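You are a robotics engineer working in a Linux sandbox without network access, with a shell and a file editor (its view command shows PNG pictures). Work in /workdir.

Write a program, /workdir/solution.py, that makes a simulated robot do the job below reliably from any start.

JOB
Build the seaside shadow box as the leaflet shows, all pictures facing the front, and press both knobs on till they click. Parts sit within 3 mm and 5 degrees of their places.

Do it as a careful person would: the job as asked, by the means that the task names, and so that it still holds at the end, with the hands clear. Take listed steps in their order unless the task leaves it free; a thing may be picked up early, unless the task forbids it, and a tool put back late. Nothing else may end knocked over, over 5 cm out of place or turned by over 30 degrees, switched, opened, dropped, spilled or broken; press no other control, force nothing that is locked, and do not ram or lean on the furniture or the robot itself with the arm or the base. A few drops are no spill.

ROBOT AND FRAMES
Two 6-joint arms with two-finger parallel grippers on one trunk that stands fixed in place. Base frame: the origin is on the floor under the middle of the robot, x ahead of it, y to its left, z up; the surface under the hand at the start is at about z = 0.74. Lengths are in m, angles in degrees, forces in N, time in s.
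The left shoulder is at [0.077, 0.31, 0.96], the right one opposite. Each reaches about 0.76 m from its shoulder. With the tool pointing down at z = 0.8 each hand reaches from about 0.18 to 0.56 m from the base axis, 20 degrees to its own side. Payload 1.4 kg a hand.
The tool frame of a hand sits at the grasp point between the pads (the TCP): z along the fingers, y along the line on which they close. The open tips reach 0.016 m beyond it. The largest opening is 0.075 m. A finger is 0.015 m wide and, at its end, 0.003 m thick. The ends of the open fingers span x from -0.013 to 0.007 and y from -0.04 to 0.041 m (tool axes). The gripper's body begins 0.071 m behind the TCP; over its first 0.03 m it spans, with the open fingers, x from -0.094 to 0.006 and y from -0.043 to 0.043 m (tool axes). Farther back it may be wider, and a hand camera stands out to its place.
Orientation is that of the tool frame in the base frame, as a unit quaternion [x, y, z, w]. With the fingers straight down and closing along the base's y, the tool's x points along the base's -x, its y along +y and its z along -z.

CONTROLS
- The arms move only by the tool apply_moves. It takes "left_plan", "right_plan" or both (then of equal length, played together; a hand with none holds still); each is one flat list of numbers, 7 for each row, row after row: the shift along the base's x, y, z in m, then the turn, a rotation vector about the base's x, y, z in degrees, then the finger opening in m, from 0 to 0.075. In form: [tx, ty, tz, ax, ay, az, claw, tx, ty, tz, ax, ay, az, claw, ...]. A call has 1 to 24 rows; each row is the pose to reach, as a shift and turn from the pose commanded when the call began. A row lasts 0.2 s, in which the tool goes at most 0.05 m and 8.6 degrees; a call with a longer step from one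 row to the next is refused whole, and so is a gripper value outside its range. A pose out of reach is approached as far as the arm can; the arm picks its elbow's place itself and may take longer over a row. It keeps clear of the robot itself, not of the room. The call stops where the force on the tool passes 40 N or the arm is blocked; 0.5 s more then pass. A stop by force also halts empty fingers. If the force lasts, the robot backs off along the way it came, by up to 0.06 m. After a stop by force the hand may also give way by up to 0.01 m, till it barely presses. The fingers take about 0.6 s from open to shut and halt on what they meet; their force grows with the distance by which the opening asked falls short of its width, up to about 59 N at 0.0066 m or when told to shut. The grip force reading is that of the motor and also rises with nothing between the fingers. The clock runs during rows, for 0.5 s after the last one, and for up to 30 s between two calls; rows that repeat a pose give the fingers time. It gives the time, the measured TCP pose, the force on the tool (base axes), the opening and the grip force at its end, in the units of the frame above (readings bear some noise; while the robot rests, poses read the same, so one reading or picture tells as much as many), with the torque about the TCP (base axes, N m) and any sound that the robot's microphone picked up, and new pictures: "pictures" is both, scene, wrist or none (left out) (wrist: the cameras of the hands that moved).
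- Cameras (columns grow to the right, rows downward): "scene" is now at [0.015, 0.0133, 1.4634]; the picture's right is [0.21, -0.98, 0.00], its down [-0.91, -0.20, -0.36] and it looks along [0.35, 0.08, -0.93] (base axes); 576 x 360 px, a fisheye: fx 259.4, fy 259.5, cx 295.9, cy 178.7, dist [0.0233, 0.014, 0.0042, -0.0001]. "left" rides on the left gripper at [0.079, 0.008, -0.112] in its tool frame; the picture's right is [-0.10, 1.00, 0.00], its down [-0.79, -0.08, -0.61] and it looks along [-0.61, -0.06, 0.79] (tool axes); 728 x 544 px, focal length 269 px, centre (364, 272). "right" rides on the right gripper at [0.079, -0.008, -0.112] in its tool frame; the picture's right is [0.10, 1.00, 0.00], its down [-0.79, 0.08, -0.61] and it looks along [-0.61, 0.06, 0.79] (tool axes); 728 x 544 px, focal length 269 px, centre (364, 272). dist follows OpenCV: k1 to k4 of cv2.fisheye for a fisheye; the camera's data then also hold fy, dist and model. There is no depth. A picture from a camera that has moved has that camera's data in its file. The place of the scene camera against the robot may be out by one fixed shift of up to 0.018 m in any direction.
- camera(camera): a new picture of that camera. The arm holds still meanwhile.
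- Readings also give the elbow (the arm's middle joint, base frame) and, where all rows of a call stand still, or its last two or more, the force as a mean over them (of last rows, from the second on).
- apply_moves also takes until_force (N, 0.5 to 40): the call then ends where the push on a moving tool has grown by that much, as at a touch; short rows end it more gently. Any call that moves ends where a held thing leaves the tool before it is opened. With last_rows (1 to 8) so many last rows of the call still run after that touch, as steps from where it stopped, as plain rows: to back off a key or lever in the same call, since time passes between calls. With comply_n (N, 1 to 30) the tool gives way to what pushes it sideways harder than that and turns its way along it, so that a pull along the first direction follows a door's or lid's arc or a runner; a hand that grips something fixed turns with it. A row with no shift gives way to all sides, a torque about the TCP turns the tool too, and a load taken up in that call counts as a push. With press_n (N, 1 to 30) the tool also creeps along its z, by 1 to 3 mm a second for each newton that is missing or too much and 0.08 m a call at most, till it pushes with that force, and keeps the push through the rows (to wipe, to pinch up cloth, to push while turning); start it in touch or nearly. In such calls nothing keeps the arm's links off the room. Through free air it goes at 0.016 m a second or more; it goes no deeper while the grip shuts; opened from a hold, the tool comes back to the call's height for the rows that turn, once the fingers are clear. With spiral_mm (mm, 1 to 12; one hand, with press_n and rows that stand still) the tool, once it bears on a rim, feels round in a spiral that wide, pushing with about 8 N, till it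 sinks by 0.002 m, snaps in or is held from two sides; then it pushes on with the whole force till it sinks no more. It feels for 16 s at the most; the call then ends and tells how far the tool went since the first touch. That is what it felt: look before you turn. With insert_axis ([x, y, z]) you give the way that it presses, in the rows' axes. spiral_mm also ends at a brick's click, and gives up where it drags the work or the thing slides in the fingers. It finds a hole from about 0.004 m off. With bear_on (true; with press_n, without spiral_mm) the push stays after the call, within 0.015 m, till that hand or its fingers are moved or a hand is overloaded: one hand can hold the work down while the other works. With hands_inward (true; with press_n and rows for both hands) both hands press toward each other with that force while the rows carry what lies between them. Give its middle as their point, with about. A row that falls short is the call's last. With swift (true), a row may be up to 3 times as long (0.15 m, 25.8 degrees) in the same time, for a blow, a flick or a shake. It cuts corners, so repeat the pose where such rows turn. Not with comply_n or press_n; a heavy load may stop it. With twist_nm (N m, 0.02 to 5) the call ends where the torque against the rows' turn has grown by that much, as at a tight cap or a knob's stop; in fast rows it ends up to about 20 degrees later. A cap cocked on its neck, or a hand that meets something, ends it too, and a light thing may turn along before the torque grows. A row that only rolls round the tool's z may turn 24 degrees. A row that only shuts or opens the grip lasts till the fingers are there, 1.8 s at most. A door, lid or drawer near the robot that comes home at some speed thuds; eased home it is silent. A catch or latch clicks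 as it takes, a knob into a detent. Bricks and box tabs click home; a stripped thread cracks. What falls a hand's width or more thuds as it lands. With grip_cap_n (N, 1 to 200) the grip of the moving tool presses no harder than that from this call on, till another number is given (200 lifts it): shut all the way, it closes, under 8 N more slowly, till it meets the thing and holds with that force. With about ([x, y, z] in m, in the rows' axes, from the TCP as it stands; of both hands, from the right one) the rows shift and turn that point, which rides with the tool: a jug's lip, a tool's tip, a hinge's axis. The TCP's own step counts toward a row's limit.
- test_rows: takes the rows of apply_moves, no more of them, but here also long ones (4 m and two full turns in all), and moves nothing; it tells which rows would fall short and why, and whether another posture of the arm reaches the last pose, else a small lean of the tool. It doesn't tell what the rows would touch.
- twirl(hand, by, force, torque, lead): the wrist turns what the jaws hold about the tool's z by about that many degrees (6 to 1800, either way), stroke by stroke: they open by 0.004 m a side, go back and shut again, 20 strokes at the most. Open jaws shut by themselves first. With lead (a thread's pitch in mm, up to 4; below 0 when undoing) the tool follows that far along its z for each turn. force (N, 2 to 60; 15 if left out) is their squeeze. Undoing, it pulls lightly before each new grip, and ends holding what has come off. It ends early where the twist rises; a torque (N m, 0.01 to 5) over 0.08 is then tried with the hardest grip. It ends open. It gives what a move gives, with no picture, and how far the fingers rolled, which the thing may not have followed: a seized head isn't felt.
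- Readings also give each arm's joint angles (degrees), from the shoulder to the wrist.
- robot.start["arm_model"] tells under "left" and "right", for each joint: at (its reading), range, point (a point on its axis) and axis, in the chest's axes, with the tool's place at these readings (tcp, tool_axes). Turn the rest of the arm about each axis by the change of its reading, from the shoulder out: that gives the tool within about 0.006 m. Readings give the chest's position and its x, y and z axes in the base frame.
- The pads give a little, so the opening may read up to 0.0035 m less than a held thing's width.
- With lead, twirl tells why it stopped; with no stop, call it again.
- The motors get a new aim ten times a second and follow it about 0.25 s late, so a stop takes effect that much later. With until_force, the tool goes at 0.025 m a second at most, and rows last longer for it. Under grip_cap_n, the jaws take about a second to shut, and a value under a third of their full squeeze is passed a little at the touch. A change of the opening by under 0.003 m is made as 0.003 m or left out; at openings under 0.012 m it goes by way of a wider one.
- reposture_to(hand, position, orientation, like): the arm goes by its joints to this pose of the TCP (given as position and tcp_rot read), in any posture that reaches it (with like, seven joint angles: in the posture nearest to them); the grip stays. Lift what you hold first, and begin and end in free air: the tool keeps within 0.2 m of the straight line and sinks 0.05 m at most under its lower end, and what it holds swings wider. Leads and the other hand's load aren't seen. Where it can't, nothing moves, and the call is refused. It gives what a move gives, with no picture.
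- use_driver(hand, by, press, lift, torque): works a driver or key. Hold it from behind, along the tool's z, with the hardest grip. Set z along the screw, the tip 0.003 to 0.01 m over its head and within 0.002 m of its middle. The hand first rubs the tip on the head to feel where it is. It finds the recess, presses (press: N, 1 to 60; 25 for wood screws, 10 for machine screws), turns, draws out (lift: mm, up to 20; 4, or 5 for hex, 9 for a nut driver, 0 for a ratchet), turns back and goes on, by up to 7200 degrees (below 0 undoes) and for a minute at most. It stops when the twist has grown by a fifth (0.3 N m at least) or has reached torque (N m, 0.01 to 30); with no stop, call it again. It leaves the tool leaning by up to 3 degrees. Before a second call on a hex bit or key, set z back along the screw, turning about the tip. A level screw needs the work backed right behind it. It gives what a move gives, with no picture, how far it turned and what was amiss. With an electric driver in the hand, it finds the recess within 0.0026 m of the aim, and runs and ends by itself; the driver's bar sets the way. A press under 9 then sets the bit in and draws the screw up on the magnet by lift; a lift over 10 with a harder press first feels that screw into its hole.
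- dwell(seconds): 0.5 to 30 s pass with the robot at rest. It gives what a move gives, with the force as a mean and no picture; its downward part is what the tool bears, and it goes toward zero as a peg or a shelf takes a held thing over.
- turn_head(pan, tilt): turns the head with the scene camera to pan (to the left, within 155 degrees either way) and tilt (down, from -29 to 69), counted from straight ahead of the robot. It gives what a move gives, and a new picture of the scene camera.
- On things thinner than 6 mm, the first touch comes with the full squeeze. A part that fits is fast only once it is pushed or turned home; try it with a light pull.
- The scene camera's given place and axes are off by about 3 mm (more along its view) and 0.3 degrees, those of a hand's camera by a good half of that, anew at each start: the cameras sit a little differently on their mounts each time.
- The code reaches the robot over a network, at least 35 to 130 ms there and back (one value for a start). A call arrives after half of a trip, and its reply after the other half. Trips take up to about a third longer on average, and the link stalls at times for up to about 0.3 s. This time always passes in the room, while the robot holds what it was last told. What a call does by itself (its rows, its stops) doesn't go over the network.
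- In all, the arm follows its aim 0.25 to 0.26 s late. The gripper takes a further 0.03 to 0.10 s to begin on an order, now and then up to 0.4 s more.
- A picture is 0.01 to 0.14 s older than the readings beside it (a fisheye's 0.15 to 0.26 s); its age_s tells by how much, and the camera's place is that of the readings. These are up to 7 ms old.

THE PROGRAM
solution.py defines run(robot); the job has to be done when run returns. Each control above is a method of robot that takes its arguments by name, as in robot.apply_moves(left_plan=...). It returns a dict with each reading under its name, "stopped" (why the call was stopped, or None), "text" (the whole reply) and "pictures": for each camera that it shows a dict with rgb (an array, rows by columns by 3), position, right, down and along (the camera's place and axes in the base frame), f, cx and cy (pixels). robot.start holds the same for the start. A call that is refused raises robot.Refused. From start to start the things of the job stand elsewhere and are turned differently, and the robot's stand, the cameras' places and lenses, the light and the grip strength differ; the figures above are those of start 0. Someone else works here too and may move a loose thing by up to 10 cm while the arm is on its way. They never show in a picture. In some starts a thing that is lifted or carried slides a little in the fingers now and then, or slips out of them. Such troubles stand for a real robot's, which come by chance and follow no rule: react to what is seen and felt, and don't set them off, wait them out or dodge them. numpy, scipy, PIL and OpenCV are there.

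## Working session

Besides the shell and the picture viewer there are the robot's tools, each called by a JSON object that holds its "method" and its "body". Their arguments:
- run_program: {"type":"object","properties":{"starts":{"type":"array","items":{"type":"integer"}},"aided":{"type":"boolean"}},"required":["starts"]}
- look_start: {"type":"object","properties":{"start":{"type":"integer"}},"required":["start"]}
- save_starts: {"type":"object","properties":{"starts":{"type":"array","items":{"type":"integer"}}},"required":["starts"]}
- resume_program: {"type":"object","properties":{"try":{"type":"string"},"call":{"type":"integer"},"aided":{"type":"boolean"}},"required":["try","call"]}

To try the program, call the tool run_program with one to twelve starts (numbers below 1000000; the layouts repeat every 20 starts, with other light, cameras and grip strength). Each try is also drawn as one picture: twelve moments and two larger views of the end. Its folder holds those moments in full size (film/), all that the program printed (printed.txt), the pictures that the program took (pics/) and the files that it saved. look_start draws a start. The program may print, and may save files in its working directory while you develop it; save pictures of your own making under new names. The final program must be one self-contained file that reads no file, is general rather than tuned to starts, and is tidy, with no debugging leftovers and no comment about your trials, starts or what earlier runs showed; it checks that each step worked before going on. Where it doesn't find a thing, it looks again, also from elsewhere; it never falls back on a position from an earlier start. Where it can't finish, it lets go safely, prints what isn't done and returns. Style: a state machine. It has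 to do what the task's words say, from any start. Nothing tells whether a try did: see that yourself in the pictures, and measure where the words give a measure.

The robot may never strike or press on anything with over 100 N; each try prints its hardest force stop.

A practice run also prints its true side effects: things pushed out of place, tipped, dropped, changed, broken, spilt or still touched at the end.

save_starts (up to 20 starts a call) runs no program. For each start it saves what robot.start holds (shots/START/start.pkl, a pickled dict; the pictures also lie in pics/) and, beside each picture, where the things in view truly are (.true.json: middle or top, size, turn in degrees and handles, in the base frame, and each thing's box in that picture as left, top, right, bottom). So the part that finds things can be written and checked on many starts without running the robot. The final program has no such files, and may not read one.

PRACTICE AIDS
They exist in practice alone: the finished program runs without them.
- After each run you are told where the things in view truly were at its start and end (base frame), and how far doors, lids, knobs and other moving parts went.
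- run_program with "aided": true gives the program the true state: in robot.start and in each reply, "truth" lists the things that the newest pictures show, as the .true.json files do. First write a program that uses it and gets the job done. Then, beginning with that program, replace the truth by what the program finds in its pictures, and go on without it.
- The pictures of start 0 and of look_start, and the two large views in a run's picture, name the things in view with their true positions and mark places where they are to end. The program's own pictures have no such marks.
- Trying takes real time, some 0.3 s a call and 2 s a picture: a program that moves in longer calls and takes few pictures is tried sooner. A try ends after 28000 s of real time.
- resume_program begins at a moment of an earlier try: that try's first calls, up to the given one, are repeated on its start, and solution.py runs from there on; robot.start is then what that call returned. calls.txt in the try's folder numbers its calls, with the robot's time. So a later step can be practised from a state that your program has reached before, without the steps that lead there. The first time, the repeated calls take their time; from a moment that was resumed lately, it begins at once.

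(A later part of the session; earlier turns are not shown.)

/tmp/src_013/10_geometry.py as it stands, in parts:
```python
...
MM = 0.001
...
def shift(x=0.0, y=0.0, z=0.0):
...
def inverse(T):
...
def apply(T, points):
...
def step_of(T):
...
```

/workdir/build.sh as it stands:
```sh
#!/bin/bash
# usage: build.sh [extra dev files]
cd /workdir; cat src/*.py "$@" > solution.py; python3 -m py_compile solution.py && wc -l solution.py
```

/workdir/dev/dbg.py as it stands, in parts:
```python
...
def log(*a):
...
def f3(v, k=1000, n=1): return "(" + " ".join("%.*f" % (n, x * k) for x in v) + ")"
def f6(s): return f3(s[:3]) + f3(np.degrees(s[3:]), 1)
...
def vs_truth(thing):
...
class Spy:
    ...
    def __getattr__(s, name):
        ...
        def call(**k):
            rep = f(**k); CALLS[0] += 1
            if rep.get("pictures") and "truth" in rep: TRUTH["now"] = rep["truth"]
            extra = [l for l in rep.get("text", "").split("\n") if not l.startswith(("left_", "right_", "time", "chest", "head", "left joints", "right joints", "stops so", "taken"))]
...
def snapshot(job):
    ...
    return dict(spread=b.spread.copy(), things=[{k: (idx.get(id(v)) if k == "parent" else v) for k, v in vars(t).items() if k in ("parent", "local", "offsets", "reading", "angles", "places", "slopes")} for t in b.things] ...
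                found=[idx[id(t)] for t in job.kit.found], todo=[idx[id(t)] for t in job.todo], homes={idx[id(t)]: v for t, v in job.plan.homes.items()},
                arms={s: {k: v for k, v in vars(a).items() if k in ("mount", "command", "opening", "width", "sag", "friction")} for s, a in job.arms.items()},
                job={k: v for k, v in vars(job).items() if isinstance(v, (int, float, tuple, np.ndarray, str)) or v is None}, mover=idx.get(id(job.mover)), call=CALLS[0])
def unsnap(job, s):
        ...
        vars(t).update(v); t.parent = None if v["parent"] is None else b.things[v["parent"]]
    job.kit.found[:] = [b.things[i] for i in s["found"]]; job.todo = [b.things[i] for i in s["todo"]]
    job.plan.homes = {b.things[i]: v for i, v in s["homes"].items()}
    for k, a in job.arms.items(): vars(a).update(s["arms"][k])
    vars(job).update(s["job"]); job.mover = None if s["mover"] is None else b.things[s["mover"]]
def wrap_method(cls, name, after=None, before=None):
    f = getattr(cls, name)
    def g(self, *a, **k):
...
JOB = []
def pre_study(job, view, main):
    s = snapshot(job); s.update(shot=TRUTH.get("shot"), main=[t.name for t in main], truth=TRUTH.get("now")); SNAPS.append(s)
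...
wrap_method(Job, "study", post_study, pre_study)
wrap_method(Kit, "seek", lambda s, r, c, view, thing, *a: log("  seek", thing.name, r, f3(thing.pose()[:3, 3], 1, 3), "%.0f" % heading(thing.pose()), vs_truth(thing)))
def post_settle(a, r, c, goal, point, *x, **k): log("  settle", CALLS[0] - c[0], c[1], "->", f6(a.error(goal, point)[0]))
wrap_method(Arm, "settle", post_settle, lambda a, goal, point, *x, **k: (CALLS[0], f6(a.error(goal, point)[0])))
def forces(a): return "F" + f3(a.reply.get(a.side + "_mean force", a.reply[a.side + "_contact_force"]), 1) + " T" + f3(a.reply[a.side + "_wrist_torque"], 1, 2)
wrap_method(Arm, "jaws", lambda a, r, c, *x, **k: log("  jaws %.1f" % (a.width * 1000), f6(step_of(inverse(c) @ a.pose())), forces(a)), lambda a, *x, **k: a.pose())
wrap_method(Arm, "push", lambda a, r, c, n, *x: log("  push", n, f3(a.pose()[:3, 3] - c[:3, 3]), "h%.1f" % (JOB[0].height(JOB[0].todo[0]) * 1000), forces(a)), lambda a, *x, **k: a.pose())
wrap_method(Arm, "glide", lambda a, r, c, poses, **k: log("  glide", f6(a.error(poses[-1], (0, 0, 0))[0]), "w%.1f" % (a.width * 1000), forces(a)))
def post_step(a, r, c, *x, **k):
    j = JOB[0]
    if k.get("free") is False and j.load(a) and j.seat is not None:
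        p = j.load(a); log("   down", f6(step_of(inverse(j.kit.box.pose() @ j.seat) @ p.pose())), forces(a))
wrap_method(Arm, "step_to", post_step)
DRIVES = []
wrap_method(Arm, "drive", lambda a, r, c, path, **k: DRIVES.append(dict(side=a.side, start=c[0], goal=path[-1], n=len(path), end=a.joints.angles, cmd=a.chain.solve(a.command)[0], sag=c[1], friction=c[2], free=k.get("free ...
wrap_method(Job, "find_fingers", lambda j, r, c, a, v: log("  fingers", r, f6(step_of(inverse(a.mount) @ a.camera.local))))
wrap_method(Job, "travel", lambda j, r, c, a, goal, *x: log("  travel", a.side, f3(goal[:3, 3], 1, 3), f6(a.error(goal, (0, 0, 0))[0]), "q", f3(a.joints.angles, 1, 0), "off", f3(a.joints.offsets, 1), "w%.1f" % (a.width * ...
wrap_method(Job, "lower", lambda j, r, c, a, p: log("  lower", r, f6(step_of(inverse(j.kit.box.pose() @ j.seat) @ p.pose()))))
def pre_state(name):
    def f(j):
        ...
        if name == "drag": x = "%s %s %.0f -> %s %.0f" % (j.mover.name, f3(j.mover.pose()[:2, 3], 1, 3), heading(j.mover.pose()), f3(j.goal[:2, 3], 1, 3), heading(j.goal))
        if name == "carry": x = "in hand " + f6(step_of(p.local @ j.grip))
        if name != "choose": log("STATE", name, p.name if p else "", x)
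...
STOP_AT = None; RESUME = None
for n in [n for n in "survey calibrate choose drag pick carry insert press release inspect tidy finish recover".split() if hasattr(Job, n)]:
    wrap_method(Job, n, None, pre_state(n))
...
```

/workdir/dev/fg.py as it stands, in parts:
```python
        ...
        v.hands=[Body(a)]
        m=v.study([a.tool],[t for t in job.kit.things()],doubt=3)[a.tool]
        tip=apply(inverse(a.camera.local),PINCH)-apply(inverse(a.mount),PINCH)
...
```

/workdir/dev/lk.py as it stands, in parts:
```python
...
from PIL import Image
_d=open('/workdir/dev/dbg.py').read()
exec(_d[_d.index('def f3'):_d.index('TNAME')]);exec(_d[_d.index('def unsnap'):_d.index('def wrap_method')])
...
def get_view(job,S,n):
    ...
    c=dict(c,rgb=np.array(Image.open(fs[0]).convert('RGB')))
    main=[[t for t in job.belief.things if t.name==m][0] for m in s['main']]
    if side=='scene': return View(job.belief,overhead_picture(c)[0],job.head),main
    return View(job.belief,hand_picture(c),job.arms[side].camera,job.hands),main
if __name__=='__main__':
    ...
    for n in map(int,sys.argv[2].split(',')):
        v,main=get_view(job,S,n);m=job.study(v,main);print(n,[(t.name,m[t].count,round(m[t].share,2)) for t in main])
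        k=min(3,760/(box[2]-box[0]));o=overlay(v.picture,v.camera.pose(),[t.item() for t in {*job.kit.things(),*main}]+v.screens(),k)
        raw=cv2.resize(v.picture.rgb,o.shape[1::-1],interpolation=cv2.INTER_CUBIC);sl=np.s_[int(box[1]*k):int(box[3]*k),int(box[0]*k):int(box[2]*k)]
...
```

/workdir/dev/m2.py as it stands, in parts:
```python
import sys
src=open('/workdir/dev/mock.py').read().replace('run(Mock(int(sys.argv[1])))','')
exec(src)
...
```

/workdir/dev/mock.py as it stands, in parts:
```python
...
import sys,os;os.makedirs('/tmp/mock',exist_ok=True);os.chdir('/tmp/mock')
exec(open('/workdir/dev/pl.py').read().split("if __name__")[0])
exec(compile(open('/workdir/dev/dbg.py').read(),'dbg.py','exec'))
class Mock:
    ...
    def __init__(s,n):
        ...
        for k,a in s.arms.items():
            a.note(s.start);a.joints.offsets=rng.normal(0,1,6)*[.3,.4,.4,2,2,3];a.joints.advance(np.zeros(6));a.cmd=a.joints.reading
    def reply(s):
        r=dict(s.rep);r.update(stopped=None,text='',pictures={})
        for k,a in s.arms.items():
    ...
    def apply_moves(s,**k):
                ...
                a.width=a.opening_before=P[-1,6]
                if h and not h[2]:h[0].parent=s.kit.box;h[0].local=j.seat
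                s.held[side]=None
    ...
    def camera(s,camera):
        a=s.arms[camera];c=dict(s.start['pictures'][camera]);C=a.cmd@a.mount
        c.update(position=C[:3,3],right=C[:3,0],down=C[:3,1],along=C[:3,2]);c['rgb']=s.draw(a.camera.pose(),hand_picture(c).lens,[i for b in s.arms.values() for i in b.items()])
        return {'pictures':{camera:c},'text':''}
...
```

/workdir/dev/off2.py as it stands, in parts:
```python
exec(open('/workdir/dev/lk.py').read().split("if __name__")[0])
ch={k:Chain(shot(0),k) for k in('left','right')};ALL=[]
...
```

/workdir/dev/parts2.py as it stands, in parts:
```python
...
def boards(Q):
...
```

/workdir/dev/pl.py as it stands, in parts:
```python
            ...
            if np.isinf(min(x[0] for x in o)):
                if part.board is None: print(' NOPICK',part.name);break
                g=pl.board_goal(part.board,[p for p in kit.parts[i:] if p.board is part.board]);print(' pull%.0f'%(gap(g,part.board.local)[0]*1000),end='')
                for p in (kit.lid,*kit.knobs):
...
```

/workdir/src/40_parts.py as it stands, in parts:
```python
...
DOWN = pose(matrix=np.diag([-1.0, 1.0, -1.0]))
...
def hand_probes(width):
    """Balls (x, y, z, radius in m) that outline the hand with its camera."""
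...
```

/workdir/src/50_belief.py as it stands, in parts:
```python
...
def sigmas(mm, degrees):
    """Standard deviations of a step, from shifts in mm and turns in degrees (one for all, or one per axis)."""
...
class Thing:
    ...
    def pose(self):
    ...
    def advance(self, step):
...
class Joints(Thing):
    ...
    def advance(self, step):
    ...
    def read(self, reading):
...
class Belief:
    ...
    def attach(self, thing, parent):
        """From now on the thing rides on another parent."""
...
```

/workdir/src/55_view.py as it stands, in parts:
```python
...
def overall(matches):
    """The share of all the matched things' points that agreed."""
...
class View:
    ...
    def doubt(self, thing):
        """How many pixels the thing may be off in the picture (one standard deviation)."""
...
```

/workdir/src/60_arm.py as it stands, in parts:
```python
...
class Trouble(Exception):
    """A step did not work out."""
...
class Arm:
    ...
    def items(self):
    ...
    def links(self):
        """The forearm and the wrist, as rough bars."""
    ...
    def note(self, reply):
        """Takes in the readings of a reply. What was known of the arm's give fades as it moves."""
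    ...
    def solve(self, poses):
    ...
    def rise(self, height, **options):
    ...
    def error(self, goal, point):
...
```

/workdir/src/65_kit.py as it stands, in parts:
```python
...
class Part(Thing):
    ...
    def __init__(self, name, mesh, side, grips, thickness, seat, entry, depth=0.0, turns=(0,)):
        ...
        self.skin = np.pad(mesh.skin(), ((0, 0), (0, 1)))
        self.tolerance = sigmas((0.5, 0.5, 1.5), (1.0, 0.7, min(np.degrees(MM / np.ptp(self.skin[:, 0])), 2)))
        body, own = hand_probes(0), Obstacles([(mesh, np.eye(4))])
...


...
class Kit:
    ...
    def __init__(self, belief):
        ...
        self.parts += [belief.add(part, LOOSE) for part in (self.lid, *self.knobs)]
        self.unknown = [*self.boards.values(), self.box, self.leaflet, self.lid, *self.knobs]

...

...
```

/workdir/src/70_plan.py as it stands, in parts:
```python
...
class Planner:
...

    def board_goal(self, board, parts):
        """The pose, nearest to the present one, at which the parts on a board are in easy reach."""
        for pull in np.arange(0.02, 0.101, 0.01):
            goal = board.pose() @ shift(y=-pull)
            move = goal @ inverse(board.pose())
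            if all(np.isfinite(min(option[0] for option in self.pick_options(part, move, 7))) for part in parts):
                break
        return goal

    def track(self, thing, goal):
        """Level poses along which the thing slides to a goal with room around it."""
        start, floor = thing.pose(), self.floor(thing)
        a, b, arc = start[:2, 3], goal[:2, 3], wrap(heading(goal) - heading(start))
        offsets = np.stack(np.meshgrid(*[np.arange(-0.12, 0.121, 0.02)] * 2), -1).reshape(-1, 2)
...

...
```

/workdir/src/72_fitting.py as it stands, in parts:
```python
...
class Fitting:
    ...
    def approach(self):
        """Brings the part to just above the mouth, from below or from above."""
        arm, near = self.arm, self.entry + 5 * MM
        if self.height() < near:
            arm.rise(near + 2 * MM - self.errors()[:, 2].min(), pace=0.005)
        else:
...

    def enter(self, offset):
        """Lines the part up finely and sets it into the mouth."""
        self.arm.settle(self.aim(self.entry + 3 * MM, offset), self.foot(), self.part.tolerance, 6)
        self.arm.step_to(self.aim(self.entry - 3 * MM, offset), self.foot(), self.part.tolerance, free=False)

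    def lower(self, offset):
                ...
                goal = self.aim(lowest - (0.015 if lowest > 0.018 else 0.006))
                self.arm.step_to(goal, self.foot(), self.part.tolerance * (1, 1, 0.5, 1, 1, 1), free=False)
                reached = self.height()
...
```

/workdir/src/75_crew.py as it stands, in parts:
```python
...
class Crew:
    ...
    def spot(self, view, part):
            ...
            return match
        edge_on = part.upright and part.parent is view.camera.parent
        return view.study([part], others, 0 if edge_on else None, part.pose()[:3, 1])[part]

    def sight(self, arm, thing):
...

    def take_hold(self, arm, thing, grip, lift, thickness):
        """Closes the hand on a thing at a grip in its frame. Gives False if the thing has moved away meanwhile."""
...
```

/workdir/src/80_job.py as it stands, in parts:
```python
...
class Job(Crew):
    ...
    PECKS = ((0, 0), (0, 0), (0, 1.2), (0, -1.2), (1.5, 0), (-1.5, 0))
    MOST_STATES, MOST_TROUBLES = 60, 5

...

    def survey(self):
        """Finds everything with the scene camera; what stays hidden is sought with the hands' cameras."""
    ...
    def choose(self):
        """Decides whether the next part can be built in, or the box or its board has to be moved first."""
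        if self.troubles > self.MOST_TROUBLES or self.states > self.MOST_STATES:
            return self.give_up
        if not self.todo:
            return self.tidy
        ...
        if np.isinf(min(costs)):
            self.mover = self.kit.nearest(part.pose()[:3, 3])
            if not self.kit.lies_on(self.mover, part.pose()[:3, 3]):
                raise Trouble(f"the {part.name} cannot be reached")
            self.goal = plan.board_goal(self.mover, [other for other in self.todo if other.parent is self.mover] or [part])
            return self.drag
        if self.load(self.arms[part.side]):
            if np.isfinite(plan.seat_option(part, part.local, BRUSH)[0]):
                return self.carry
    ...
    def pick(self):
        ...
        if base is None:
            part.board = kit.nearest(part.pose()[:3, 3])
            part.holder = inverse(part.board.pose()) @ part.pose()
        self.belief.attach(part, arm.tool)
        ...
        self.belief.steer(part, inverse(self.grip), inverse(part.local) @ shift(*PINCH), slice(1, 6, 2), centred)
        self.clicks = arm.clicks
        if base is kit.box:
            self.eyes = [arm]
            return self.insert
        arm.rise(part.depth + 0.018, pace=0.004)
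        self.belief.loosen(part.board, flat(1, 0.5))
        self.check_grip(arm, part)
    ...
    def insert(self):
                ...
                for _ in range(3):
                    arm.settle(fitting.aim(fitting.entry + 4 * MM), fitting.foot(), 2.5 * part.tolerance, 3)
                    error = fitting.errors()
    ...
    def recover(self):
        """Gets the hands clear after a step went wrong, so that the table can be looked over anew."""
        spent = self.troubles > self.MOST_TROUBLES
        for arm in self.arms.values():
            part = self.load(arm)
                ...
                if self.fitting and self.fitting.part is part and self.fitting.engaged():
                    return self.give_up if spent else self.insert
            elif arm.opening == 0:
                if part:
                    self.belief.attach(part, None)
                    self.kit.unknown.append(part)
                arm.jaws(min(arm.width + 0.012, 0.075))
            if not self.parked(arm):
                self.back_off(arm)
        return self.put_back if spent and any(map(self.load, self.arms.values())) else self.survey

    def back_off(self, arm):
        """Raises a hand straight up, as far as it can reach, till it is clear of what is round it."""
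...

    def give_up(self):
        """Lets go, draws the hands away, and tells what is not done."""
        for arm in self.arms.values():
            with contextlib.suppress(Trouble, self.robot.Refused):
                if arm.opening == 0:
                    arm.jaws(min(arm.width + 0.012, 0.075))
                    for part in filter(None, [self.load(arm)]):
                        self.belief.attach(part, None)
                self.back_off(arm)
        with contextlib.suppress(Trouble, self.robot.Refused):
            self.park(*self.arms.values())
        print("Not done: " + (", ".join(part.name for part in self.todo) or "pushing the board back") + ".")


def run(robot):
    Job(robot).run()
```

```bash
cd /workdir && python3 - <<'E'
def sub(f,a,b,n=1):
    s=open(f).read();assert a in s,(f,a);open(f,'w').write(s.replace(a,b) if n==0 else s.replace(a,b,n))
J='src/80_job.py';C='src/75_crew.py';K='src/65_kit.py';P='src/70_plan.py';F='src/72_fitting.py'
sub(K,'''        self.unknown = [*self''','''        for part in (self.lid, *self.knobs):
            part.board = self.boards["right"]
        self.unknown = [*self''')
sub(K,'sigmas((0.5, 0.5, 1.5), (1.0','sigmas((0.6, 0.5, 2.0), (1.0')
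sub(J,'''            part.board = kit.nearest(part.pose()[:3, 3])
''','')
sub(J,'''        self.clicks = arm.clicks
        if base is kit.box:
            self.eyes = [arm]
            return self.insert
''','''        if base is kit.box:
            self.eyes = [arm]
            return self.insert
        self.clicks = arm.clicks
''')
sub(J,'MOST_STATES, MOST_TROUBLES = 60, 5','MOST_STATES, MOST_TROUBLES = 50, 5')
sub(J,'''        if self.troubles > self.MOST_TROUBLES or self.states > self.MOST_STATES:
            return self.give_up
''','''        holding = any(map(self.load, self.arms.values()))
        if self.spent():
            return self.put_back if holding else self.give_up
''')
sub(J,'''            self.mover = self.kit.nearest(part.pose()[:3, 3])
            if not self.kit.lies_on(self.mover, part.pose()[:3, 3]):
                raise Trouble(f"the {part.name} cannot be reached")
            self.goal = plan.board_goal(self.mover, [other for other in self.todo if other.parent is self.mover] or [part])
            return self.drag
        if self.load(self.arms[part.side]):''','''            self.mover, self.goal = part.board, plan.board_goal(part.board, self.todo)
            if self.goal is None:
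                raise Trouble(f"the {part.name} cannot be reached")
            return self.drag
        if holding:''')
sub(J,'''        if self.load(self.arms[part.side]):
            return self.put_back''','''        if holding:
            return self.put_back''')
sub(J,'''    def survey(self):''','''    def spent(self):
        """Whether the present part has taken too many steps, or has given too much trouble."""
        return self.states > self.MOST_STATES or self.troubles > self.MOST_TROUBLES

    def survey(self):''')
sub(J,'''        spent = self.troubles > self.MOST_TROUBLES
''','')
sub(J,'self.give_up if spent else','self.give_up if self.spent() else')
sub(J,'''        return self.put_back if spent and any(map(self.load, self.arms.values())) else self.survey
''','''        return self.choose if self.spent() else self.survey
''')
s=open(J).read();a=s.index('    def back_off');b=s.index('def run(robot)')
s=s[:a]+'''    def give_up(self):
        """Sets down what is held, draws the hands away, and tells what is not done."""
        for arm in self.arms.values():
            with contextlib.suppress(Trouble, self.robot.Refused):
                if self.load(arm):
                    self.creep(arm, -0.005, lambda clearance: clearance < 4 * MM)
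                self.let_go(arm)
                self.back_off(arm)
        with contextlib.suppress(Trouble, self.robot.Refused):
            self.park(*self.arms.values())
        print("Not done: " + (", ".join(part.name for part in self.todo) or "pushing the board back") + ".")


'''+s[b:]
open(J,'w').write(s)
sub(J,'''            elif arm.opening == 0:
                if part:
                    self.belief.attach(part, None)
                    self.kit.unknown.append(part)
                arm.jaws(min(arm.width + 0.012, 0.075))
            if not self.parked(arm):
                self.back_off(arm)
''','''            else:
                self.let_go(arm)
                self.kit.unknown += [part] if part else []
            self.back_off(arm)
''')
sub(J,'arm.settle(fitting.aim(fitting.entry + 4 * MM), fitting.foot(), 2.5 * part.tolerance, 3)','arm.settle(fitting.aim(fitting.entry + 5 * MM), fitting.foot(), sigmas((2, 2, 2.5), 1.5), 3)')
sub(F,'self.aim(self.entry + 3 * MM, offset)','self.aim(self.entry + 4 * MM, offset)')
sub(F,'self.entry + 5 * MM\n','self.entry + 6 * MM\n')
sub(F,'near + 2 * MM - self','near - self')
sub(F,'(1, 1, 0.5, 1, 1, 1)','(1, 1, 0.4, 1, 1, 1)')
sub(C,'''        edge_on = part.upright and part.parent is view.camera.parent
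        return view.study([part], others, 0 if edge_on else None, part.pose()[:3, 1])[part]''','''        edge_on = part.upright and part.parent is view.camera.parent
        axis = (part.parent if part.parent is self.arms[part.side].tool else part).pose()[:3, 1]
        return view.study([part], others, 0 if edge_on else None, axis)[part]''')
sub(C,'''    def take_hold(''','''    def creep(self, arm, step, enough):
        """Moves a hand straight up or down, as far as it reaches, till the clearance round it is enough."""
        part, height = self.load(arm), 0
        probes = with_load(part, part.local) if part else hand_probes(arm.opening)
        obstacles = self.plan.obstacles(arm, [part])
        while abs(height) < 0.3 and not enough(obstacles.clearance(shift(z=height) @ arm.pose(), probes)):
            if arm.solve(shift(z=height + step) @ arm.pose())[1] < 1:
                break
            height += step
        if height:
            arm.rise(height, pace=0.005)

    def back_off(self, arm):
        if not self.parked(arm):
            self.creep(arm, 0.01, lambda clearance: clearance > 0.02)

    def let_go(self, arm):
        if arm.opening == 0:
            arm.jaws(min(arm.width + 0.012, 0.075))
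        if self.load(arm):
            self.belief.attach(self.load(arm), None)

    def take_hold(''')
s=open(P).read();a=s.index('    def board_goal');b=s.index('    def track')
s=s[:a]+'''    def board_goal(self, board, parts):
        """The nearest pose of a board at which the next part on it, and if can be the rest, are in easy reach; or None."""
        parts = [part for part in parts if part is parts[0] or part.parent is board]
        room = 0.1 + apply(inverse(self.homes[board]), board.pose()[:3, 3])[1]
        if self.kit.lies_on(board, parts[0].pose()[:3, 3]):
            for wanted, pull in itertools.product((parts, parts[:1]), np.arange(0.02, room, 0.01)):
                goal = board.pose() @ shift(y=-pull)
                move = goal @ inverse(board.pose())
                if all(np.isfinite(min(option[0] for option in self.pick_options(part, move, 7))) for part in wanted):
                    return goal
        return None

'''+s[b:]
open(P,'w').write(s)

# ---- dbg
D='dev/dbg.py';s=open(D).read()
s=s.replace('found=[idx[id(t)] for t in job.kit.found]','unknown=[idx[id(t)] for t in job.kit.unknown], eyes=[a.side for a in job.eyes], borrowed={idx[id(t)]: v for t, v in job.borrowed.items()}, holders={idx[id(p)]: p.holder for p in job.kit.parts}, fitting=job.fitting and (job.fitting.arm.side, idx[id(job.fitting.part)], idx[id(job.fitting.base)], job.fitting.seat, job.fitting.entry, job.fitting.hover)')
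s=s.replace('job.kit.found[:] = [b.things[i] for i in s["found"]];','''job.eyes = [job.arms[k] for k in s["eyes"]]; job.borrowed = {b.things[i]: v for i, v in s["borrowed"].items()}
    for i, v in s["holders"].items(): b.things[i].holder = v
    f = s["fitting"]
    job.kit.unknown[:] = [b.things[i] for i in s["unknown"]];''')
s=s.replace('job.mover = None if s["mover"] is None else b.things[s["mover"]]','job.mover = None if s["mover"] is None else b.things[s["mover"]]\n    job.fitting = f and Fitting(job.arms[f[0]], b.things[f[1]], b.things[f[2]], *f[3:])')
s=s.replace('"sag", "friction")','"sag", "friction", "clicks")')
s=s.replace('rep = f(**k); CALLS[0] += 1','rep = f(**k); CALLS[0] += 1\n            if "left_contact_force" in rep: TRUTH["reply"] = {k: v for k, v in rep.items() if k != "pictures"}')
a=s.index('def pre_study');b=s.index('wrap_method(Kit, "seek"')
s=s[:a]+'''def post_snap(job, view, c, *a):
    s = snapshot(job); s.update(shot=TRUTH.get("shot"), steps=[], truth=TRUTH.get("now")); SNAPS.append(s)
wrap_method(Crew, "snap", post_snap); wrap_method(Crew, "overview", post_snap)
def relative(view, t): return inverse(view.camera.parent.pose()) @ t.pose() if view.camera.parent else t.pose()
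def who(view): return "look#%d%s" % (len(SNAPS) - 1, list(SNAPS[-1]["shot"])[0][0].upper())
STUDIES = []
wrap_method(Crew, "study", lambda j, m, c, *a, **k: STUDIES.append(m))
def pre_locate(job, view, anchor, without=None):
    STUDIES.clear(); SNAPS[-1]["steps"].append(("locate", anchor.name, without and without.name)); return relative(view, anchor), view.doubt(anchor)
def post_locate(job, r, c, view, t, without=None):
    m = STUDIES[-1]
    log("  " + who(view), t.name, "" if r else "LOST", "/".join("%d:%.2f:%.2f" % (x[t].count, x[t].share, overall(x)) for x in STUDIES), "d%.1f" % c[1], f6(step_of(inverse(c[0]) @ relative(view, t))), vs_truth(t),
        "BAD:" + ",".join("%s %d:%.2f" % (o.name, x.count, x.share) for o, x in m.items() if x.missing) if any(x.missing for x in m.values()) else "")
wrap_method(Crew, "locate", post_locate, pre_locate)
def pre_spot(job, view, t):
    SNAPS[-1]["steps"].append(("spot", t.name)); return relative(view, t), view.doubt(t)
def state_of(j):
    f = j.fitting
    return f6(step_of(inverse(f.base.pose() @ f.seat) @ f.part.pose())) if f and j.todo and f.part is j.todo[0] else ""
def post_spot(job, m, c, view, t):
    log("    spot", t.name, "%d:%.2f d%.1f" % (m.count, m.share, c[1]), f6(step_of(inverse(c[0]) @ relative(view, t))), vs_truth(t), "=>", state_of(job))
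wrap_method(Crew, "spot", post_spot, pre_spot)
'''+s[b:]
a=s.index('def forces');b=s.index('DRIVES = []')
s=s[:a]+'''def forces(a):
    r = TRUTH["reply"]; return "F" + f3(r.get(a.side + "_mean force", r[a.side + "_contact_force"]), 1) + " T" + f3(r[a.side + "_wrist_torque"], 1, 2)
wrap_method(Arm, "jaws", lambda a, r, c, *x, **k: log("  jaws %.1f" % (a.width * 1000), f6(step_of(inverse(c) @ a.pose())), forces(a)), lambda a, *x, **k: a.pose())
wrap_method(Arm, "push", lambda a, r, c, g, p, *x: log("   push", x, state_of(JOB[0]), forces(a)))
wrap_method(Arm, "relax", lambda a, r, c: log("   relax", state_of(JOB[0]), forces(a)))
wrap_method(Arm, "glide", lambda a, r, c, poses, **k: log("  glide", f6(a.error(poses[-1], (0, 0, 0))[0]), "w%.1f" % (a.width * 1000), forces(a)))
wrap_method(Arm, "step_to", lambda a, r, c, *x, **k: k.get("free") is False and log("   down", state_of(JOB[0]), forces(a)))
'''+s[b:]
a=s.index('wrap_method(Job, "find_fingers"');b=s.index('def pre_state')
s=s[:a]+'''wrap_method(Crew, "find_fingers", lambda j, r, c, a, v: log("  fingers", r, f6(step_of(inverse(a.mount) @ a.camera.local))))
wrap_method(Crew, "reach", lambda j, r, c, a, goal, *x: log("  reach", a.side, f3(goal[:3, 3], 1, 3), *([f6(a.error(goal, (0, 0, 0))[0]), "q", f3(a.joints.angles, 1, 0), "off", f3(a.joints.offsets, 1), "w%.1f" % (a.width * 1000)] if r else ["NO WAY"])))
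wrap_method(Fitting, "lower", lambda f, r, c, o: log("  lowered", o, "h%.1f" % (f.height() * 1000)))
'''+s[b:]
s=s.replace('''        if name == "carry": x = "in hand " + f6(step_of(p.local @ j.grip))''','''        if name == "insert": x = "in hand " + f6(step_of(shift(*-PINCH) @ p.local @ j.grip @ shift(*PINCH))) + " eyes %d" % len(j.eyes)''')
s=s.replace('insert press release inspect tidy finish recover','put_back insert press release inspect tidy give_up recover')
open(D,'w').write(s)
M='dev/mock.py';s=open(M).read()
s=s.replace("a.note(s.start);a.joints.offsets=rng.normal(0,1,6)*[.3,.4,.4,2,2,3];a.joints.advance(np.zeros(6));a.cmd=a.joints.reading",
"a.joints.offsets=rng.normal(0,1,6)*[.3,.4,.4,2,2,3];g=shift(.38,.31*a.outward,.8)@DOWN;a.joints.read(g);a.shoulder.local=shift(*g[:3,3]-a.joints.local[:3,3]);a.note(s.start);a.cmd=a.joints.reading")
s=s.replace("h[0].parent=s.kit.box;h[0].local=j.seat","h[0].parent=s.kit.box;h[0].local=j.fitting.seat")
s=s.replace("r.update(stopped=None,text='',pictures={})","r.update(stopped=None,text='snap' if STATES[-1]['state']=='press' else '',pictures={})")
s=s.replace("for i in b.items()])","for i in b.items()+b.links()])")
open(M,'w').write(s)
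L='dev/lk.py';s=open(L).read()
s=s.replace('''    main=[[t for t in job.belief.things if t.name==m][0] for m in s['main']]
''','''    N={t.name:t for t in job.belief.things};N[None]=None;main=[(x[0],[N[n] for n in x[1:]]) for x in s['steps']]
''').replace('job.hands','job.screens')
s=s.replace("m=job.study(v,main);print(n,[(t.name,m[t].count,round(m[t].share,2)) for t in main])","m=[getattr(job,f)(v,*a) for f,a in main];print(n,[vars(x) if isinstance(x,Match) else x for x in m])")
s=s.replace("for t in {*job.kit.things(),*main}]","for t in job.kit.things()]")
open(L,'w').write(s)
sub('dev/pl.py',"if part.board is None: print(' NOPICK',part.name);break","pass")
sub('dev/pl.py',"[p for p in kit.parts[i:] if p.board is part.board]","kit.parts[i:]")
E
nproc; time python3 dev/mock.py 0; grep -E "STATE|TROUBLE|Trace|Error|END|NO WAY" /tmp/mock/log.txt | cut -c1-150 | head -90
```

```text
2
The shadow box is built, and both knobs have clicked.
left: 0 real 102 s
   0    0 STATE survey surf 
   5    4 STATE calibrate surf 
  16    7 STATE pick surf x0 lean-15 yaw-0
  25    8 STATE carry surf 
  31   10 STATE insert surf in hand (0.3 0.0 -0.2)(-0.0 0.2 -0.0) eyes 2
  64   13 STATE release surf 
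  66   13 STATE inspect surf 
  68   15 STATE drag beach huts box (0.356 -0.115) 119 -> (0.360 -0.060) 45
  83   17 STATE pick beach huts x0 lean0 yaw180
  90   18 STATE carry beach huts 
  90   19   reach left (0.349 -0.098 0.905) NO WAY
  98   21 STATE insert beach huts in hand (-0.4 0.0 1.0)(-0.1 -0.3 -0.0) eyes 2
 127   25 STATE release beach huts 
 129   25 STATE inspect beach huts 
 131   26 STATE pick boat x0 lean0 yaw180
 140   27 STATE carry boat 
 144   28 STATE insert boat in hand (0.8 0.0 -1.2)(-0.4 -0.2 -0.0) eyes 2
 174   31 STATE release boat 
 176   31 STATE inspect boat 
 178   32 STATE pick wave x0 lean-15 yaw-0
 186   32 STATE carry wave 
 192   34 STATE insert wave in hand (0.2 -0.0 -0.1)(-0.0 0.0 -0.1) eyes 2
 222   37 STATE release wave 
 224   37 STATE inspect wave 
 226   38 STATE pick pier x0 lean0 yaw180
 234   38 STATE carry pier 
 239   40 STATE insert pier in hand (-0.3 -0.0 -0.0)(0.1 -0.1 0.0) eyes 2
 281   45 STATE release pier 
 283   45 STATE inspect pier 
 285   46 STATE pick lighthouse x0 lean0 yaw180
 293   47 STATE carry lighthouse 
 297   48 STATE insert lighthouse in hand (-0.2 -0.0 -0.3)(0.1 -0.1 -0.0) eyes 2
 326   51 STATE release lighthouse 
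 328   51 STATE inspect lighthouse 
 330   51 STATE pick big wheel x0 lean0 yaw-0
 337   52 STATE carry big wheel 
 343   54 STATE insert big wheel in hand (-0.3 0.0 1.2)(-0.2 -0.1 -0.1) eyes 2
 377   58 STATE release big wheel 
 379   58 STATE inspect big wheel 
 381   59 STATE pick left side panel x0 lean-30 yaw180
 387   59 STATE carry left side panel 
 392   61 STATE insert left side panel in hand (0.2 0.1 0.9)(-0.2 0.0 0.1) eyes 2
 420   64 STATE release left side panel 
 422   64 STATE inspect left side panel 
 424   65 STATE pick right side panel x0 lean-15 yaw-0
 433   66 STATE carry right side panel 
 438   67 STATE insert right side panel in hand (-1.1 -0.0 -0.9)(0.3 -0.1 -0.1) eyes 2
 473   71 STATE release right side panel 
 475   71 STATE inspect right side panel 
 477   71 STATE pick sky x0 lean-15 yaw180
 484   72 STATE carry sky 
 484   72   reach right (0.320 -0.023 0.965) NO WAY
 492   74 STATE insert sky in hand (0.6 -0.0 -0.0)(0.2 0.3 -0.0) eyes 2
 555   82 STATE release sky 
 557   82 STATE inspect sky 
 559   83 STATE pick pane x0 lean-15 yaw180
 567   83 STATE carry pane 
 572   85 STATE insert pane in hand (0.2 -0.0 0.2)(0.1 0.1 0.0) eyes 2
 621   92 STATE release pane 
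 623   92 STATE inspect pane 
 625   93 STATE pick top frame x0 lean0 yaw180
 633   94 STATE carry top frame 
 633   94   reach right (0.363 -0.060 0.903) NO WAY
 639   95 STATE insert top frame in hand (0.1 0.0 -0.8)(0.2 -0.2 -0.2) eyes 1
 646   96 STATE release top frame 
 648   96 STATE inspect top frame 
 649   97 STATE pick front knob x0 lean0 yaw-150
 657   97 STATE carry front knob 
 661   98 STATE insert front knob in hand (0.8 0.1 0.8)(0.7 -0.2 1.0) eyes 1
 668   99 STATE press front knob 
 671   99 STATE release front knob 
 673   99 STATE inspect front knob 
 674   99 STATE pick back knob x0 lean0 yaw-120
 683  100 STATE carry back knob 
 687  101 STATE insert back knob in hand (0.0 -0.1 -0.6)(-0.4 -0.2 -0.4) eyes 1
 694  102 STATE press back knob 
 697  102 STATE release back knob 
 699  102 STATE inspect back knob 
 700  102 STATE tidy  
 702  102 END todo []
real	1m42.509s
user	2m33.367s
sys	0m2.285s
```

```bash
cd /workdir && ./build.sh dev/dbg.py
```

```text
2479 solution.py
```

{"method": "run_program", "body": {"starts": [1,2,4,6], "aided": true}}

```text
start 1: the program ran to its end; ended at 1101 s after 598 calls; force stops 0; side effects: none; picture: runs/018_start1/film.png
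truly, at the start (base frame, m): shadow box frame middle [0.527, -0.14, 0.8], turned -23.0 degrees; surf cutout middle [0.389, 0.238, 0.76], turned -92.0 degrees; beach hut cutout middle [0.384, 0.091, 0.77], turned -92.0 degrees; boat cutout middle [0.439, 0.09, 0.778], turned -92.0 degrees; wave cutout middle [0.444, 0.237, 0.765], turned -92.0 degrees; pier cutout middle [0.504, 0.248, 0.778], turned -92.0 degrees; lighthouse cutout middle [0.499, 0.078, 0.791], turned -92.0 degrees; big wheel cutout middle [0.502, 0.158, 0.791], turned -92.0 degrees; striped side panel middle [0.579, 0.236, 0.792], turned -92.0 degrees; striped side panel middle [0.575, 0.104, 0.792], turned -92.0 degrees; sky panel middle [0.594, -0.396, 0.792], turned -83.0 degrees; clear pane middle [0.539, -0.402, 0.792], turned -83.0 degrees; top frame middle [0.409, -0.392, 0.769], turned -29.0 degrees; corner knob middle [0.411, -0.553, 0.756], turned -83.0 degrees; corner knob middle [0.459, -0.538, 0.756], turned 110.0 degrees; panel board middle [0.483, -0.439, 0.75], turned -83.0 degrees
truly, at the end (base frame, m): shadow box frame middle [0.436, -0.122, 0.8], turned 89.0 degrees; surf cutout middle [0.472, -0.123, 0.766], turned 89.0 degrees; beach hut cutout middle [0.452, -0.159, 0.776], turned 89.0 degrees; boat cutout middle [0.451, -0.084, 0.784], turned 89.0 degrees; wave cutout middle [0.435, -0.122, 0.771], turned 89.0 degrees; lighthouse cutout middle [0.412, -0.073, 0.797], turned 89.0 degrees; big wheel cutout middle [0.402, -0.117, 0.797], turned 89.0 degrees; striped side panel middle [0.437, -0.04, 0.798], turned -1.0 degrees; striped side panel middle [0.434, -0.205, 0.798], turned -1.0 degrees; sky panel middle [0.379, -0.121, 0.798], turned 89.0 degrees; clear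 pane middle [0.492, -0.123, 0.798], turned 89.0 degrees; top frame middle [0.436, -0.121, 0.858], turned 89.0 degrees; panel board middle [0.483, -0.439, 0.75], turned -83.0 degrees
The shadow box is built, and both knobs have clicked.
left: 0 real 1071 s

start 2: the program ran to its end; ended at 947 s after 558 calls; force stops 0; side effects: none; picture: runs/018_start2/film.png
truly, at the start (base frame, m): shadow box frame middle [0.378, -0.082, 0.8], turned -69.0 degrees; surf cutout middle [0.231, 0.247, 0.76], turned -88.0 degrees; beach hut cutout middle [0.236, 0.1, 0.77], turned -88.0 degrees; boat cutout middle [0.291, 0.102, 0.778], turned -88.0 degrees; wave cutout middle [0.286, 0.249, 0.765], turned -88.0 degrees; pier cutout middle [0.346, 0.264, 0.778], turned -88.0 degrees; lighthouse cutout middle [0.351, 0.094, 0.791], turned -88.0 degrees; big wheel cutout middle [0.349, 0.174, 0.791], turned -88.0 degrees; striped side panel middle [0.421, 0.257, 0.792], turned -88.0 degrees; striped side panel middle [0.425, 0.125, 0.792], turned -88.0 degrees; sky panel middle [0.456, -0.392, 0.792], turned -92.0 degrees; clear pane middle [0.401, -0.39, 0.792], turned -92.0 degrees; top frame middle [0.294, -0.301, 0.761], turned -179.0 degrees; corner knob middle [0.309, -0.524, 0.756], turned -21.0 degrees; corner knob middle [0.417, -0.527, 0.756], turned -94.0 degrees; cutout board middle [0.338, 0.188, 0.75], turned -88.0 degrees
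truly, at the end (base frame, m): shadow box frame middle [0.315, -0.102, 0.8], turned -164.0 degrees; surf cutout middle [0.305, -0.067, 0.766], turned -164.0 degrees; beach hut cutout middle [0.345, -0.075, 0.776], turned -164.0 degrees; boat cutout middle [0.274, -0.096, 0.784], turned -164.0 degrees; wave cutout middle [0.315, -0.103, 0.771], turned -164.0 degrees; pier cutout middle [0.351, -0.111, 0.784], turned -164.0 degrees; lighthouse cutout middle [0.275, -0.135, 0.797], turned -164.0 degrees; big wheel cutout middle [0.32, -0.135, 0.797], turned -164.0 degrees; striped side panel middle [0.236, -0.124, 0.798], turned -74.0 degrees; striped side panel middle [0.394, -0.078, 0.798], turned 106.0 degrees; sky panel middle [0.331, -0.156, 0.798], turned -164.0 degrees; clear pane middle [0.299, -0.048, 0.798], turned -164.0 degrees; top frame middle [0.316, -0.102, 0.858], turned -164.0 degrees; corner knob middle [0.253, -0.176, 0.859], turned -5.0 degrees; corner knob middle [0.377, -0.027, 0.859], turned 12.0 degrees; panel board middle [0.34, -0.417, 0.75], turned -92.0 degrees
The shadow box is built, and both knobs have clicked.
left: 0 real 944 s

start 4: the program ran to its end; ended at 1651 s after 866 calls; force stops 0; side effects: none; picture: runs/018_start4/film.png
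truly, at the start (base frame, m): shadow box frame middle [0.462, 0.087, 0.8], turned -83.0 degrees; surf cutout middle [0.344, 0.413, 0.76], turned -91.0 degrees; beach hut cutout middle [0.341, 0.266, 0.77], turned -91.0 degrees; boat cutout middle [0.396, 0.265, 0.778], turned -91.0 degrees; wave cutout middle [0.399, 0.412, 0.765], turned -91.0 degrees; pier cutout middle [0.46, 0.423, 0.778], turned -91.0 degrees; lighthouse cutout middle [0.456, 0.253, 0.791], turned -91.0 degrees; big wheel cutout middle [0.458, 0.333, 0.791], turned -91.0 degrees; striped side panel middle [0.534, 0.413, 0.792], turned -91.0 degrees; striped side panel middle [0.532, 0.281, 0.792], turned -91.0 degrees; sky panel middle [0.52, -0.203, 0.792], turned -91.0 degrees; clear pane middle [0.465, -0.201, 0.792], turned -91.0 degrees; top frame middle [0.298, -0.136, 0.764], turned -105.0 degrees; corner knob middle [0.318, -0.333, 0.756], turned -91.0 degrees; corner knob middle [0.383, -0.335, 0.756], turned -91.0 degrees; panel board middle [0.405, -0.23, 0.75], turned -91.0 degrees
truly, at the end (base frame, m): shadow box frame middle [0.379, 0.082, 0.8], turned -75.0 degrees; surf cutout middle [0.344, 0.073, 0.766], turned -75.0 degrees; beach hut cutout middle [0.353, 0.112, 0.776], turned -75.0 degrees; boat cutout middle [0.373, 0.042, 0.784], turned -75.0 degrees; wave cutout middle [0.38, 0.082, 0.771], turned -75.0 degrees; pier cutout middle [0.389, 0.118, 0.784], turned -75.0 degrees; lighthouse cutout middle [0.412, 0.042, 0.797], turned -75.0 degrees; big wheel cutout middle [0.419, 0.089, 0.797], turned -75.0 degrees; striped side panel middle [0.401, 0.003, 0.798], turned -165.0 degrees; striped side panel middle [0.357, 0.162, 0.798], turned -165.0 degrees; sky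 panel middle [0.433, 0.097, 0.798], turned -75.0 degrees; clear pane middle [0.325, 0.067, 0.798], turned -75.0 degrees; top frame middle [0.298, -0.136, 0.764], turned -105.0 degrees; corner knob middle [0.318, -0.333, 0.756], turned -91.0 degrees; corner knob middle [0.383, -0.335, 0.756], turned -91.0 degrees; red tape gun middle [0.449, -0.578, 0.769], turned 0.0 degrees
truly, parts that move: brown carton left bottom flap turns from 90 (shut) to 0 (open) degrees: 0 at the start, 0 to 0 on the way, 0 at the end
Trouble: the surf does not go in.
Trouble: the surf does not go in.
Trouble: the pane is not seen in its place.
Trouble: the pane is not seen in its place.
Trouble: the pane is not seen in its place.
Trouble: the pane is not seen in its place.
Trouble: the pane is not seen in its place.
Trouble: the pane is not seen in its place.
Not done: pane, top frame, front knob, back knob.
left: 4 real 1648 s

start 6: the program ran to its end; ended at 1166 s after 662 calls; force stops 3, the hardest at 40 N; side effects: none; picture: runs/018_start6/film.png
truly, at the start (base frame, m): shadow box frame middle [0.512, -0.172, 0.8], turned 33.0 degrees; surf cutout middle [0.377, 0.203, 0.76], turned -88.0 degrees; beach hut cutout middle [0.383, 0.057, 0.77], turned -88.0 degrees; boat cutout middle [0.438, 0.059, 0.778], turned -88.0 degrees; wave cutout middle [0.432, 0.206, 0.765], turned -88.0 degrees; pier cutout middle [0.491, 0.221, 0.778], turned -88.0 degrees; lighthouse cutout middle [0.498, 0.051, 0.791], turned -88.0 degrees; big wheel cutout middle [0.495, 0.131, 0.791], turned -88.0 degrees; striped side panel middle [0.567, 0.215, 0.792], turned -88.0 degrees; striped side panel middle [0.572, 0.083, 0.792], turned -88.0 degrees; sky panel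 middle [0.584, -0.405, 0.792], turned -88.0 degrees; clear pane middle [0.529, -0.407, 0.792], turned -88.0 degrees; top frame middle [0.38, -0.391, 0.766], turned -177.0 degrees; corner knob middle [0.395, -0.567, 0.756], turned 34.0 degrees; corner knob middle [0.437, -0.558, 0.756], turned 23.0 degrees; panel board middle [0.47, -0.439, 0.75], turned -88.0 degrees
truly, at the end (base frame, m): shadow box frame middle [0.407, -0.083, 0.8], turned 1.0 degrees; surf cutout middle [0.407, -0.119, 0.766], turned 1.0 degrees; beach hut cutout middle [0.371, -0.101, 0.776], turned 1.0 degrees; boat cutout middle [0.445, -0.099, 0.784], turned 1.0 degrees; wave cutout middle [0.406, -0.082, 0.771], turned 1.0 degrees; lighthouse cutout middle [0.454, -0.064, 0.797], turned 1.0 degrees; big wheel cutout middle [0.41, -0.049, 0.797], turned 1.0 degrees; striped side panel middle [0.489, -0.081, 0.798], turned -89.0 degrees; striped side panel middle [0.325, -0.084, 0.798], turned -89.0 degrees; sky panel middle [0.405, -0.027, 0.798], turned 1.0 degrees; clear pane middle [0.408, -0.139, 0.798], turned 1.0 degrees; top frame middle [0.406, -0.083, 0.858], turned -179.0 degrees; corner knob middle [0.327, -0.139, 0.859], turned -54.0 degrees; corner knob middle [0.486, -0.027, 0.86], turned 145.0 degrees; panel board middle [0.47, -0.439, 0.75], turned -88.0 degrees
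Trouble: the fingers closed to 0.0 mm on the left side panel.
Trouble: the left arm was stopped: stopped in row 21 (left hand): the force on the tool passed its limit at 40 N (the readings are from after the stop); the commanded pose is now the measured one.
Trouble: the left arm was stopped: stopped in row 4 (left hand): the force on the tool passed its limit at 40 N (the readings are from after the stop); the commanded pose is now the measured one.
Trouble: the left arm was stopped: stopped in row 8 (left hand): the force on the tool passed its limit at 40 N (the readings are from after the stop); the commanded pose is now the measured one.
Trouble: the back knob does not click.
Trouble: the back knob does not click.
Trouble: the back knob does not click.
Trouble: the back knob does not click.
Trouble: the back knob does not click.
Trouble: the back knob does not click.
Not done: back knob.
left: 1 real 1223 s
```

```bash
cd /workdir; cat > dev/sm.sh <<'E'
#!/bin/bash
# summary of runs: sm.sh 018
for d in runs/$1_start*; do echo "== $d"; grep -E "STATE insert|STATE drag|lowered|TROUBLE|TEXT|Traceback" $d/log.txt | awk '{ if ($3=="STATE" && $4=="insert") printf "; %s%s:", $5, ($6=="in"?"":substr($6,1,1)); else if ($3=="STATE") printf " [drag]"; else if ($3=="lowered") printf " %s", substr($NF,2); else if ($3=="TROUBLE") printf " !T@%s", $1; else if ($3=="TEXT") printf " %s", (index($0,"snap")?"snap":"txt@" $1); else printf " CRASH"}'; echo; tail -1 $d/log.txt; done
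E
chmod +x dev/sm.sh; dev/sm.sh 018
```

```text
== runs/018_start1
 [drag]; surf: 0.7; beachh: 0.2; boat: 0.2 [drag]; wave: 1.1; pier: 3.3 1.0; lighthouse: 0.9; bigw: 9.6 0.8 [drag]; lefts: 0.6 [drag]; rights: 1.0; sky: 0.2; pane: -1.8; topf: 0.7; frontk: 1.2 snap; backk: 0.1 snap
 598 1071 END todo []
== runs/018_start2
; surf: 1.8; beachh: 9.8 0.8; boat: 2.7; wave: 1.2; pier: 0.4; lighthouse: 1.2; bigw: -1.4; lefts: -0.3 [drag]; rights: 0.7; sky: 0.5; pane: -2.6; topf: 0.3; frontk: 0.9 snap; backk: 1.9 snap
 558  944 END todo []
== runs/018_start4
; surf: 12.5 12.0 11.7 12.0 12.1 12.6 !T@127; surf: 7.6 7.3 7.9 7.2 7.3 6.6 !T@246; surf: 0.0; beachh: 0.1; boat: 0.4; wave: 0.1; pier: 0.6; lighthouse: 1.6; bigw: 0.0; lefts: 1.0; rights: -0.2 [drag]; sky: 1.2; pane: 1.4 !T@670; pane: -0.7 !T@693; pane: 1.5 !T@713; pane: 2.4 2.4 2.3 2.3 2.2 2.1 !T@769; pane: 2.3 2.1 2.4 2.0 2.0 2.2 !T@816; pane: 2.2 1.9 2.0 2.0 2.2 2.1 !T@861
 866 1648 END todo ['pane', 'top frame', 'front knob', 'back knob']
== runs/018_start6
 [drag]; surf: 0.7; beachh: -0.4; boat: 0.4; wave: -4.5; pier: 0.8; lighthouse: 1.0; bigw: 2.8 2.4 3.1 2.0 1.8 !T@282; lefts: 0.9 txt@347 !T@347 txt@350 !T@350 txt@353 !T@353; rights: -0.3; sky: 0.0; pane: 0.6; topf: 0.3; frontk: -0.2 snap; backk: 5.0 -1.9 !T@599; backk: -1.1 !T@610; backk: -1.2 !T@621; backk: -0.9 !T@632; backk: -0.8 !T@643; backk: -0.3 !T@654
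 662 1223 END todo ['back knob']
```

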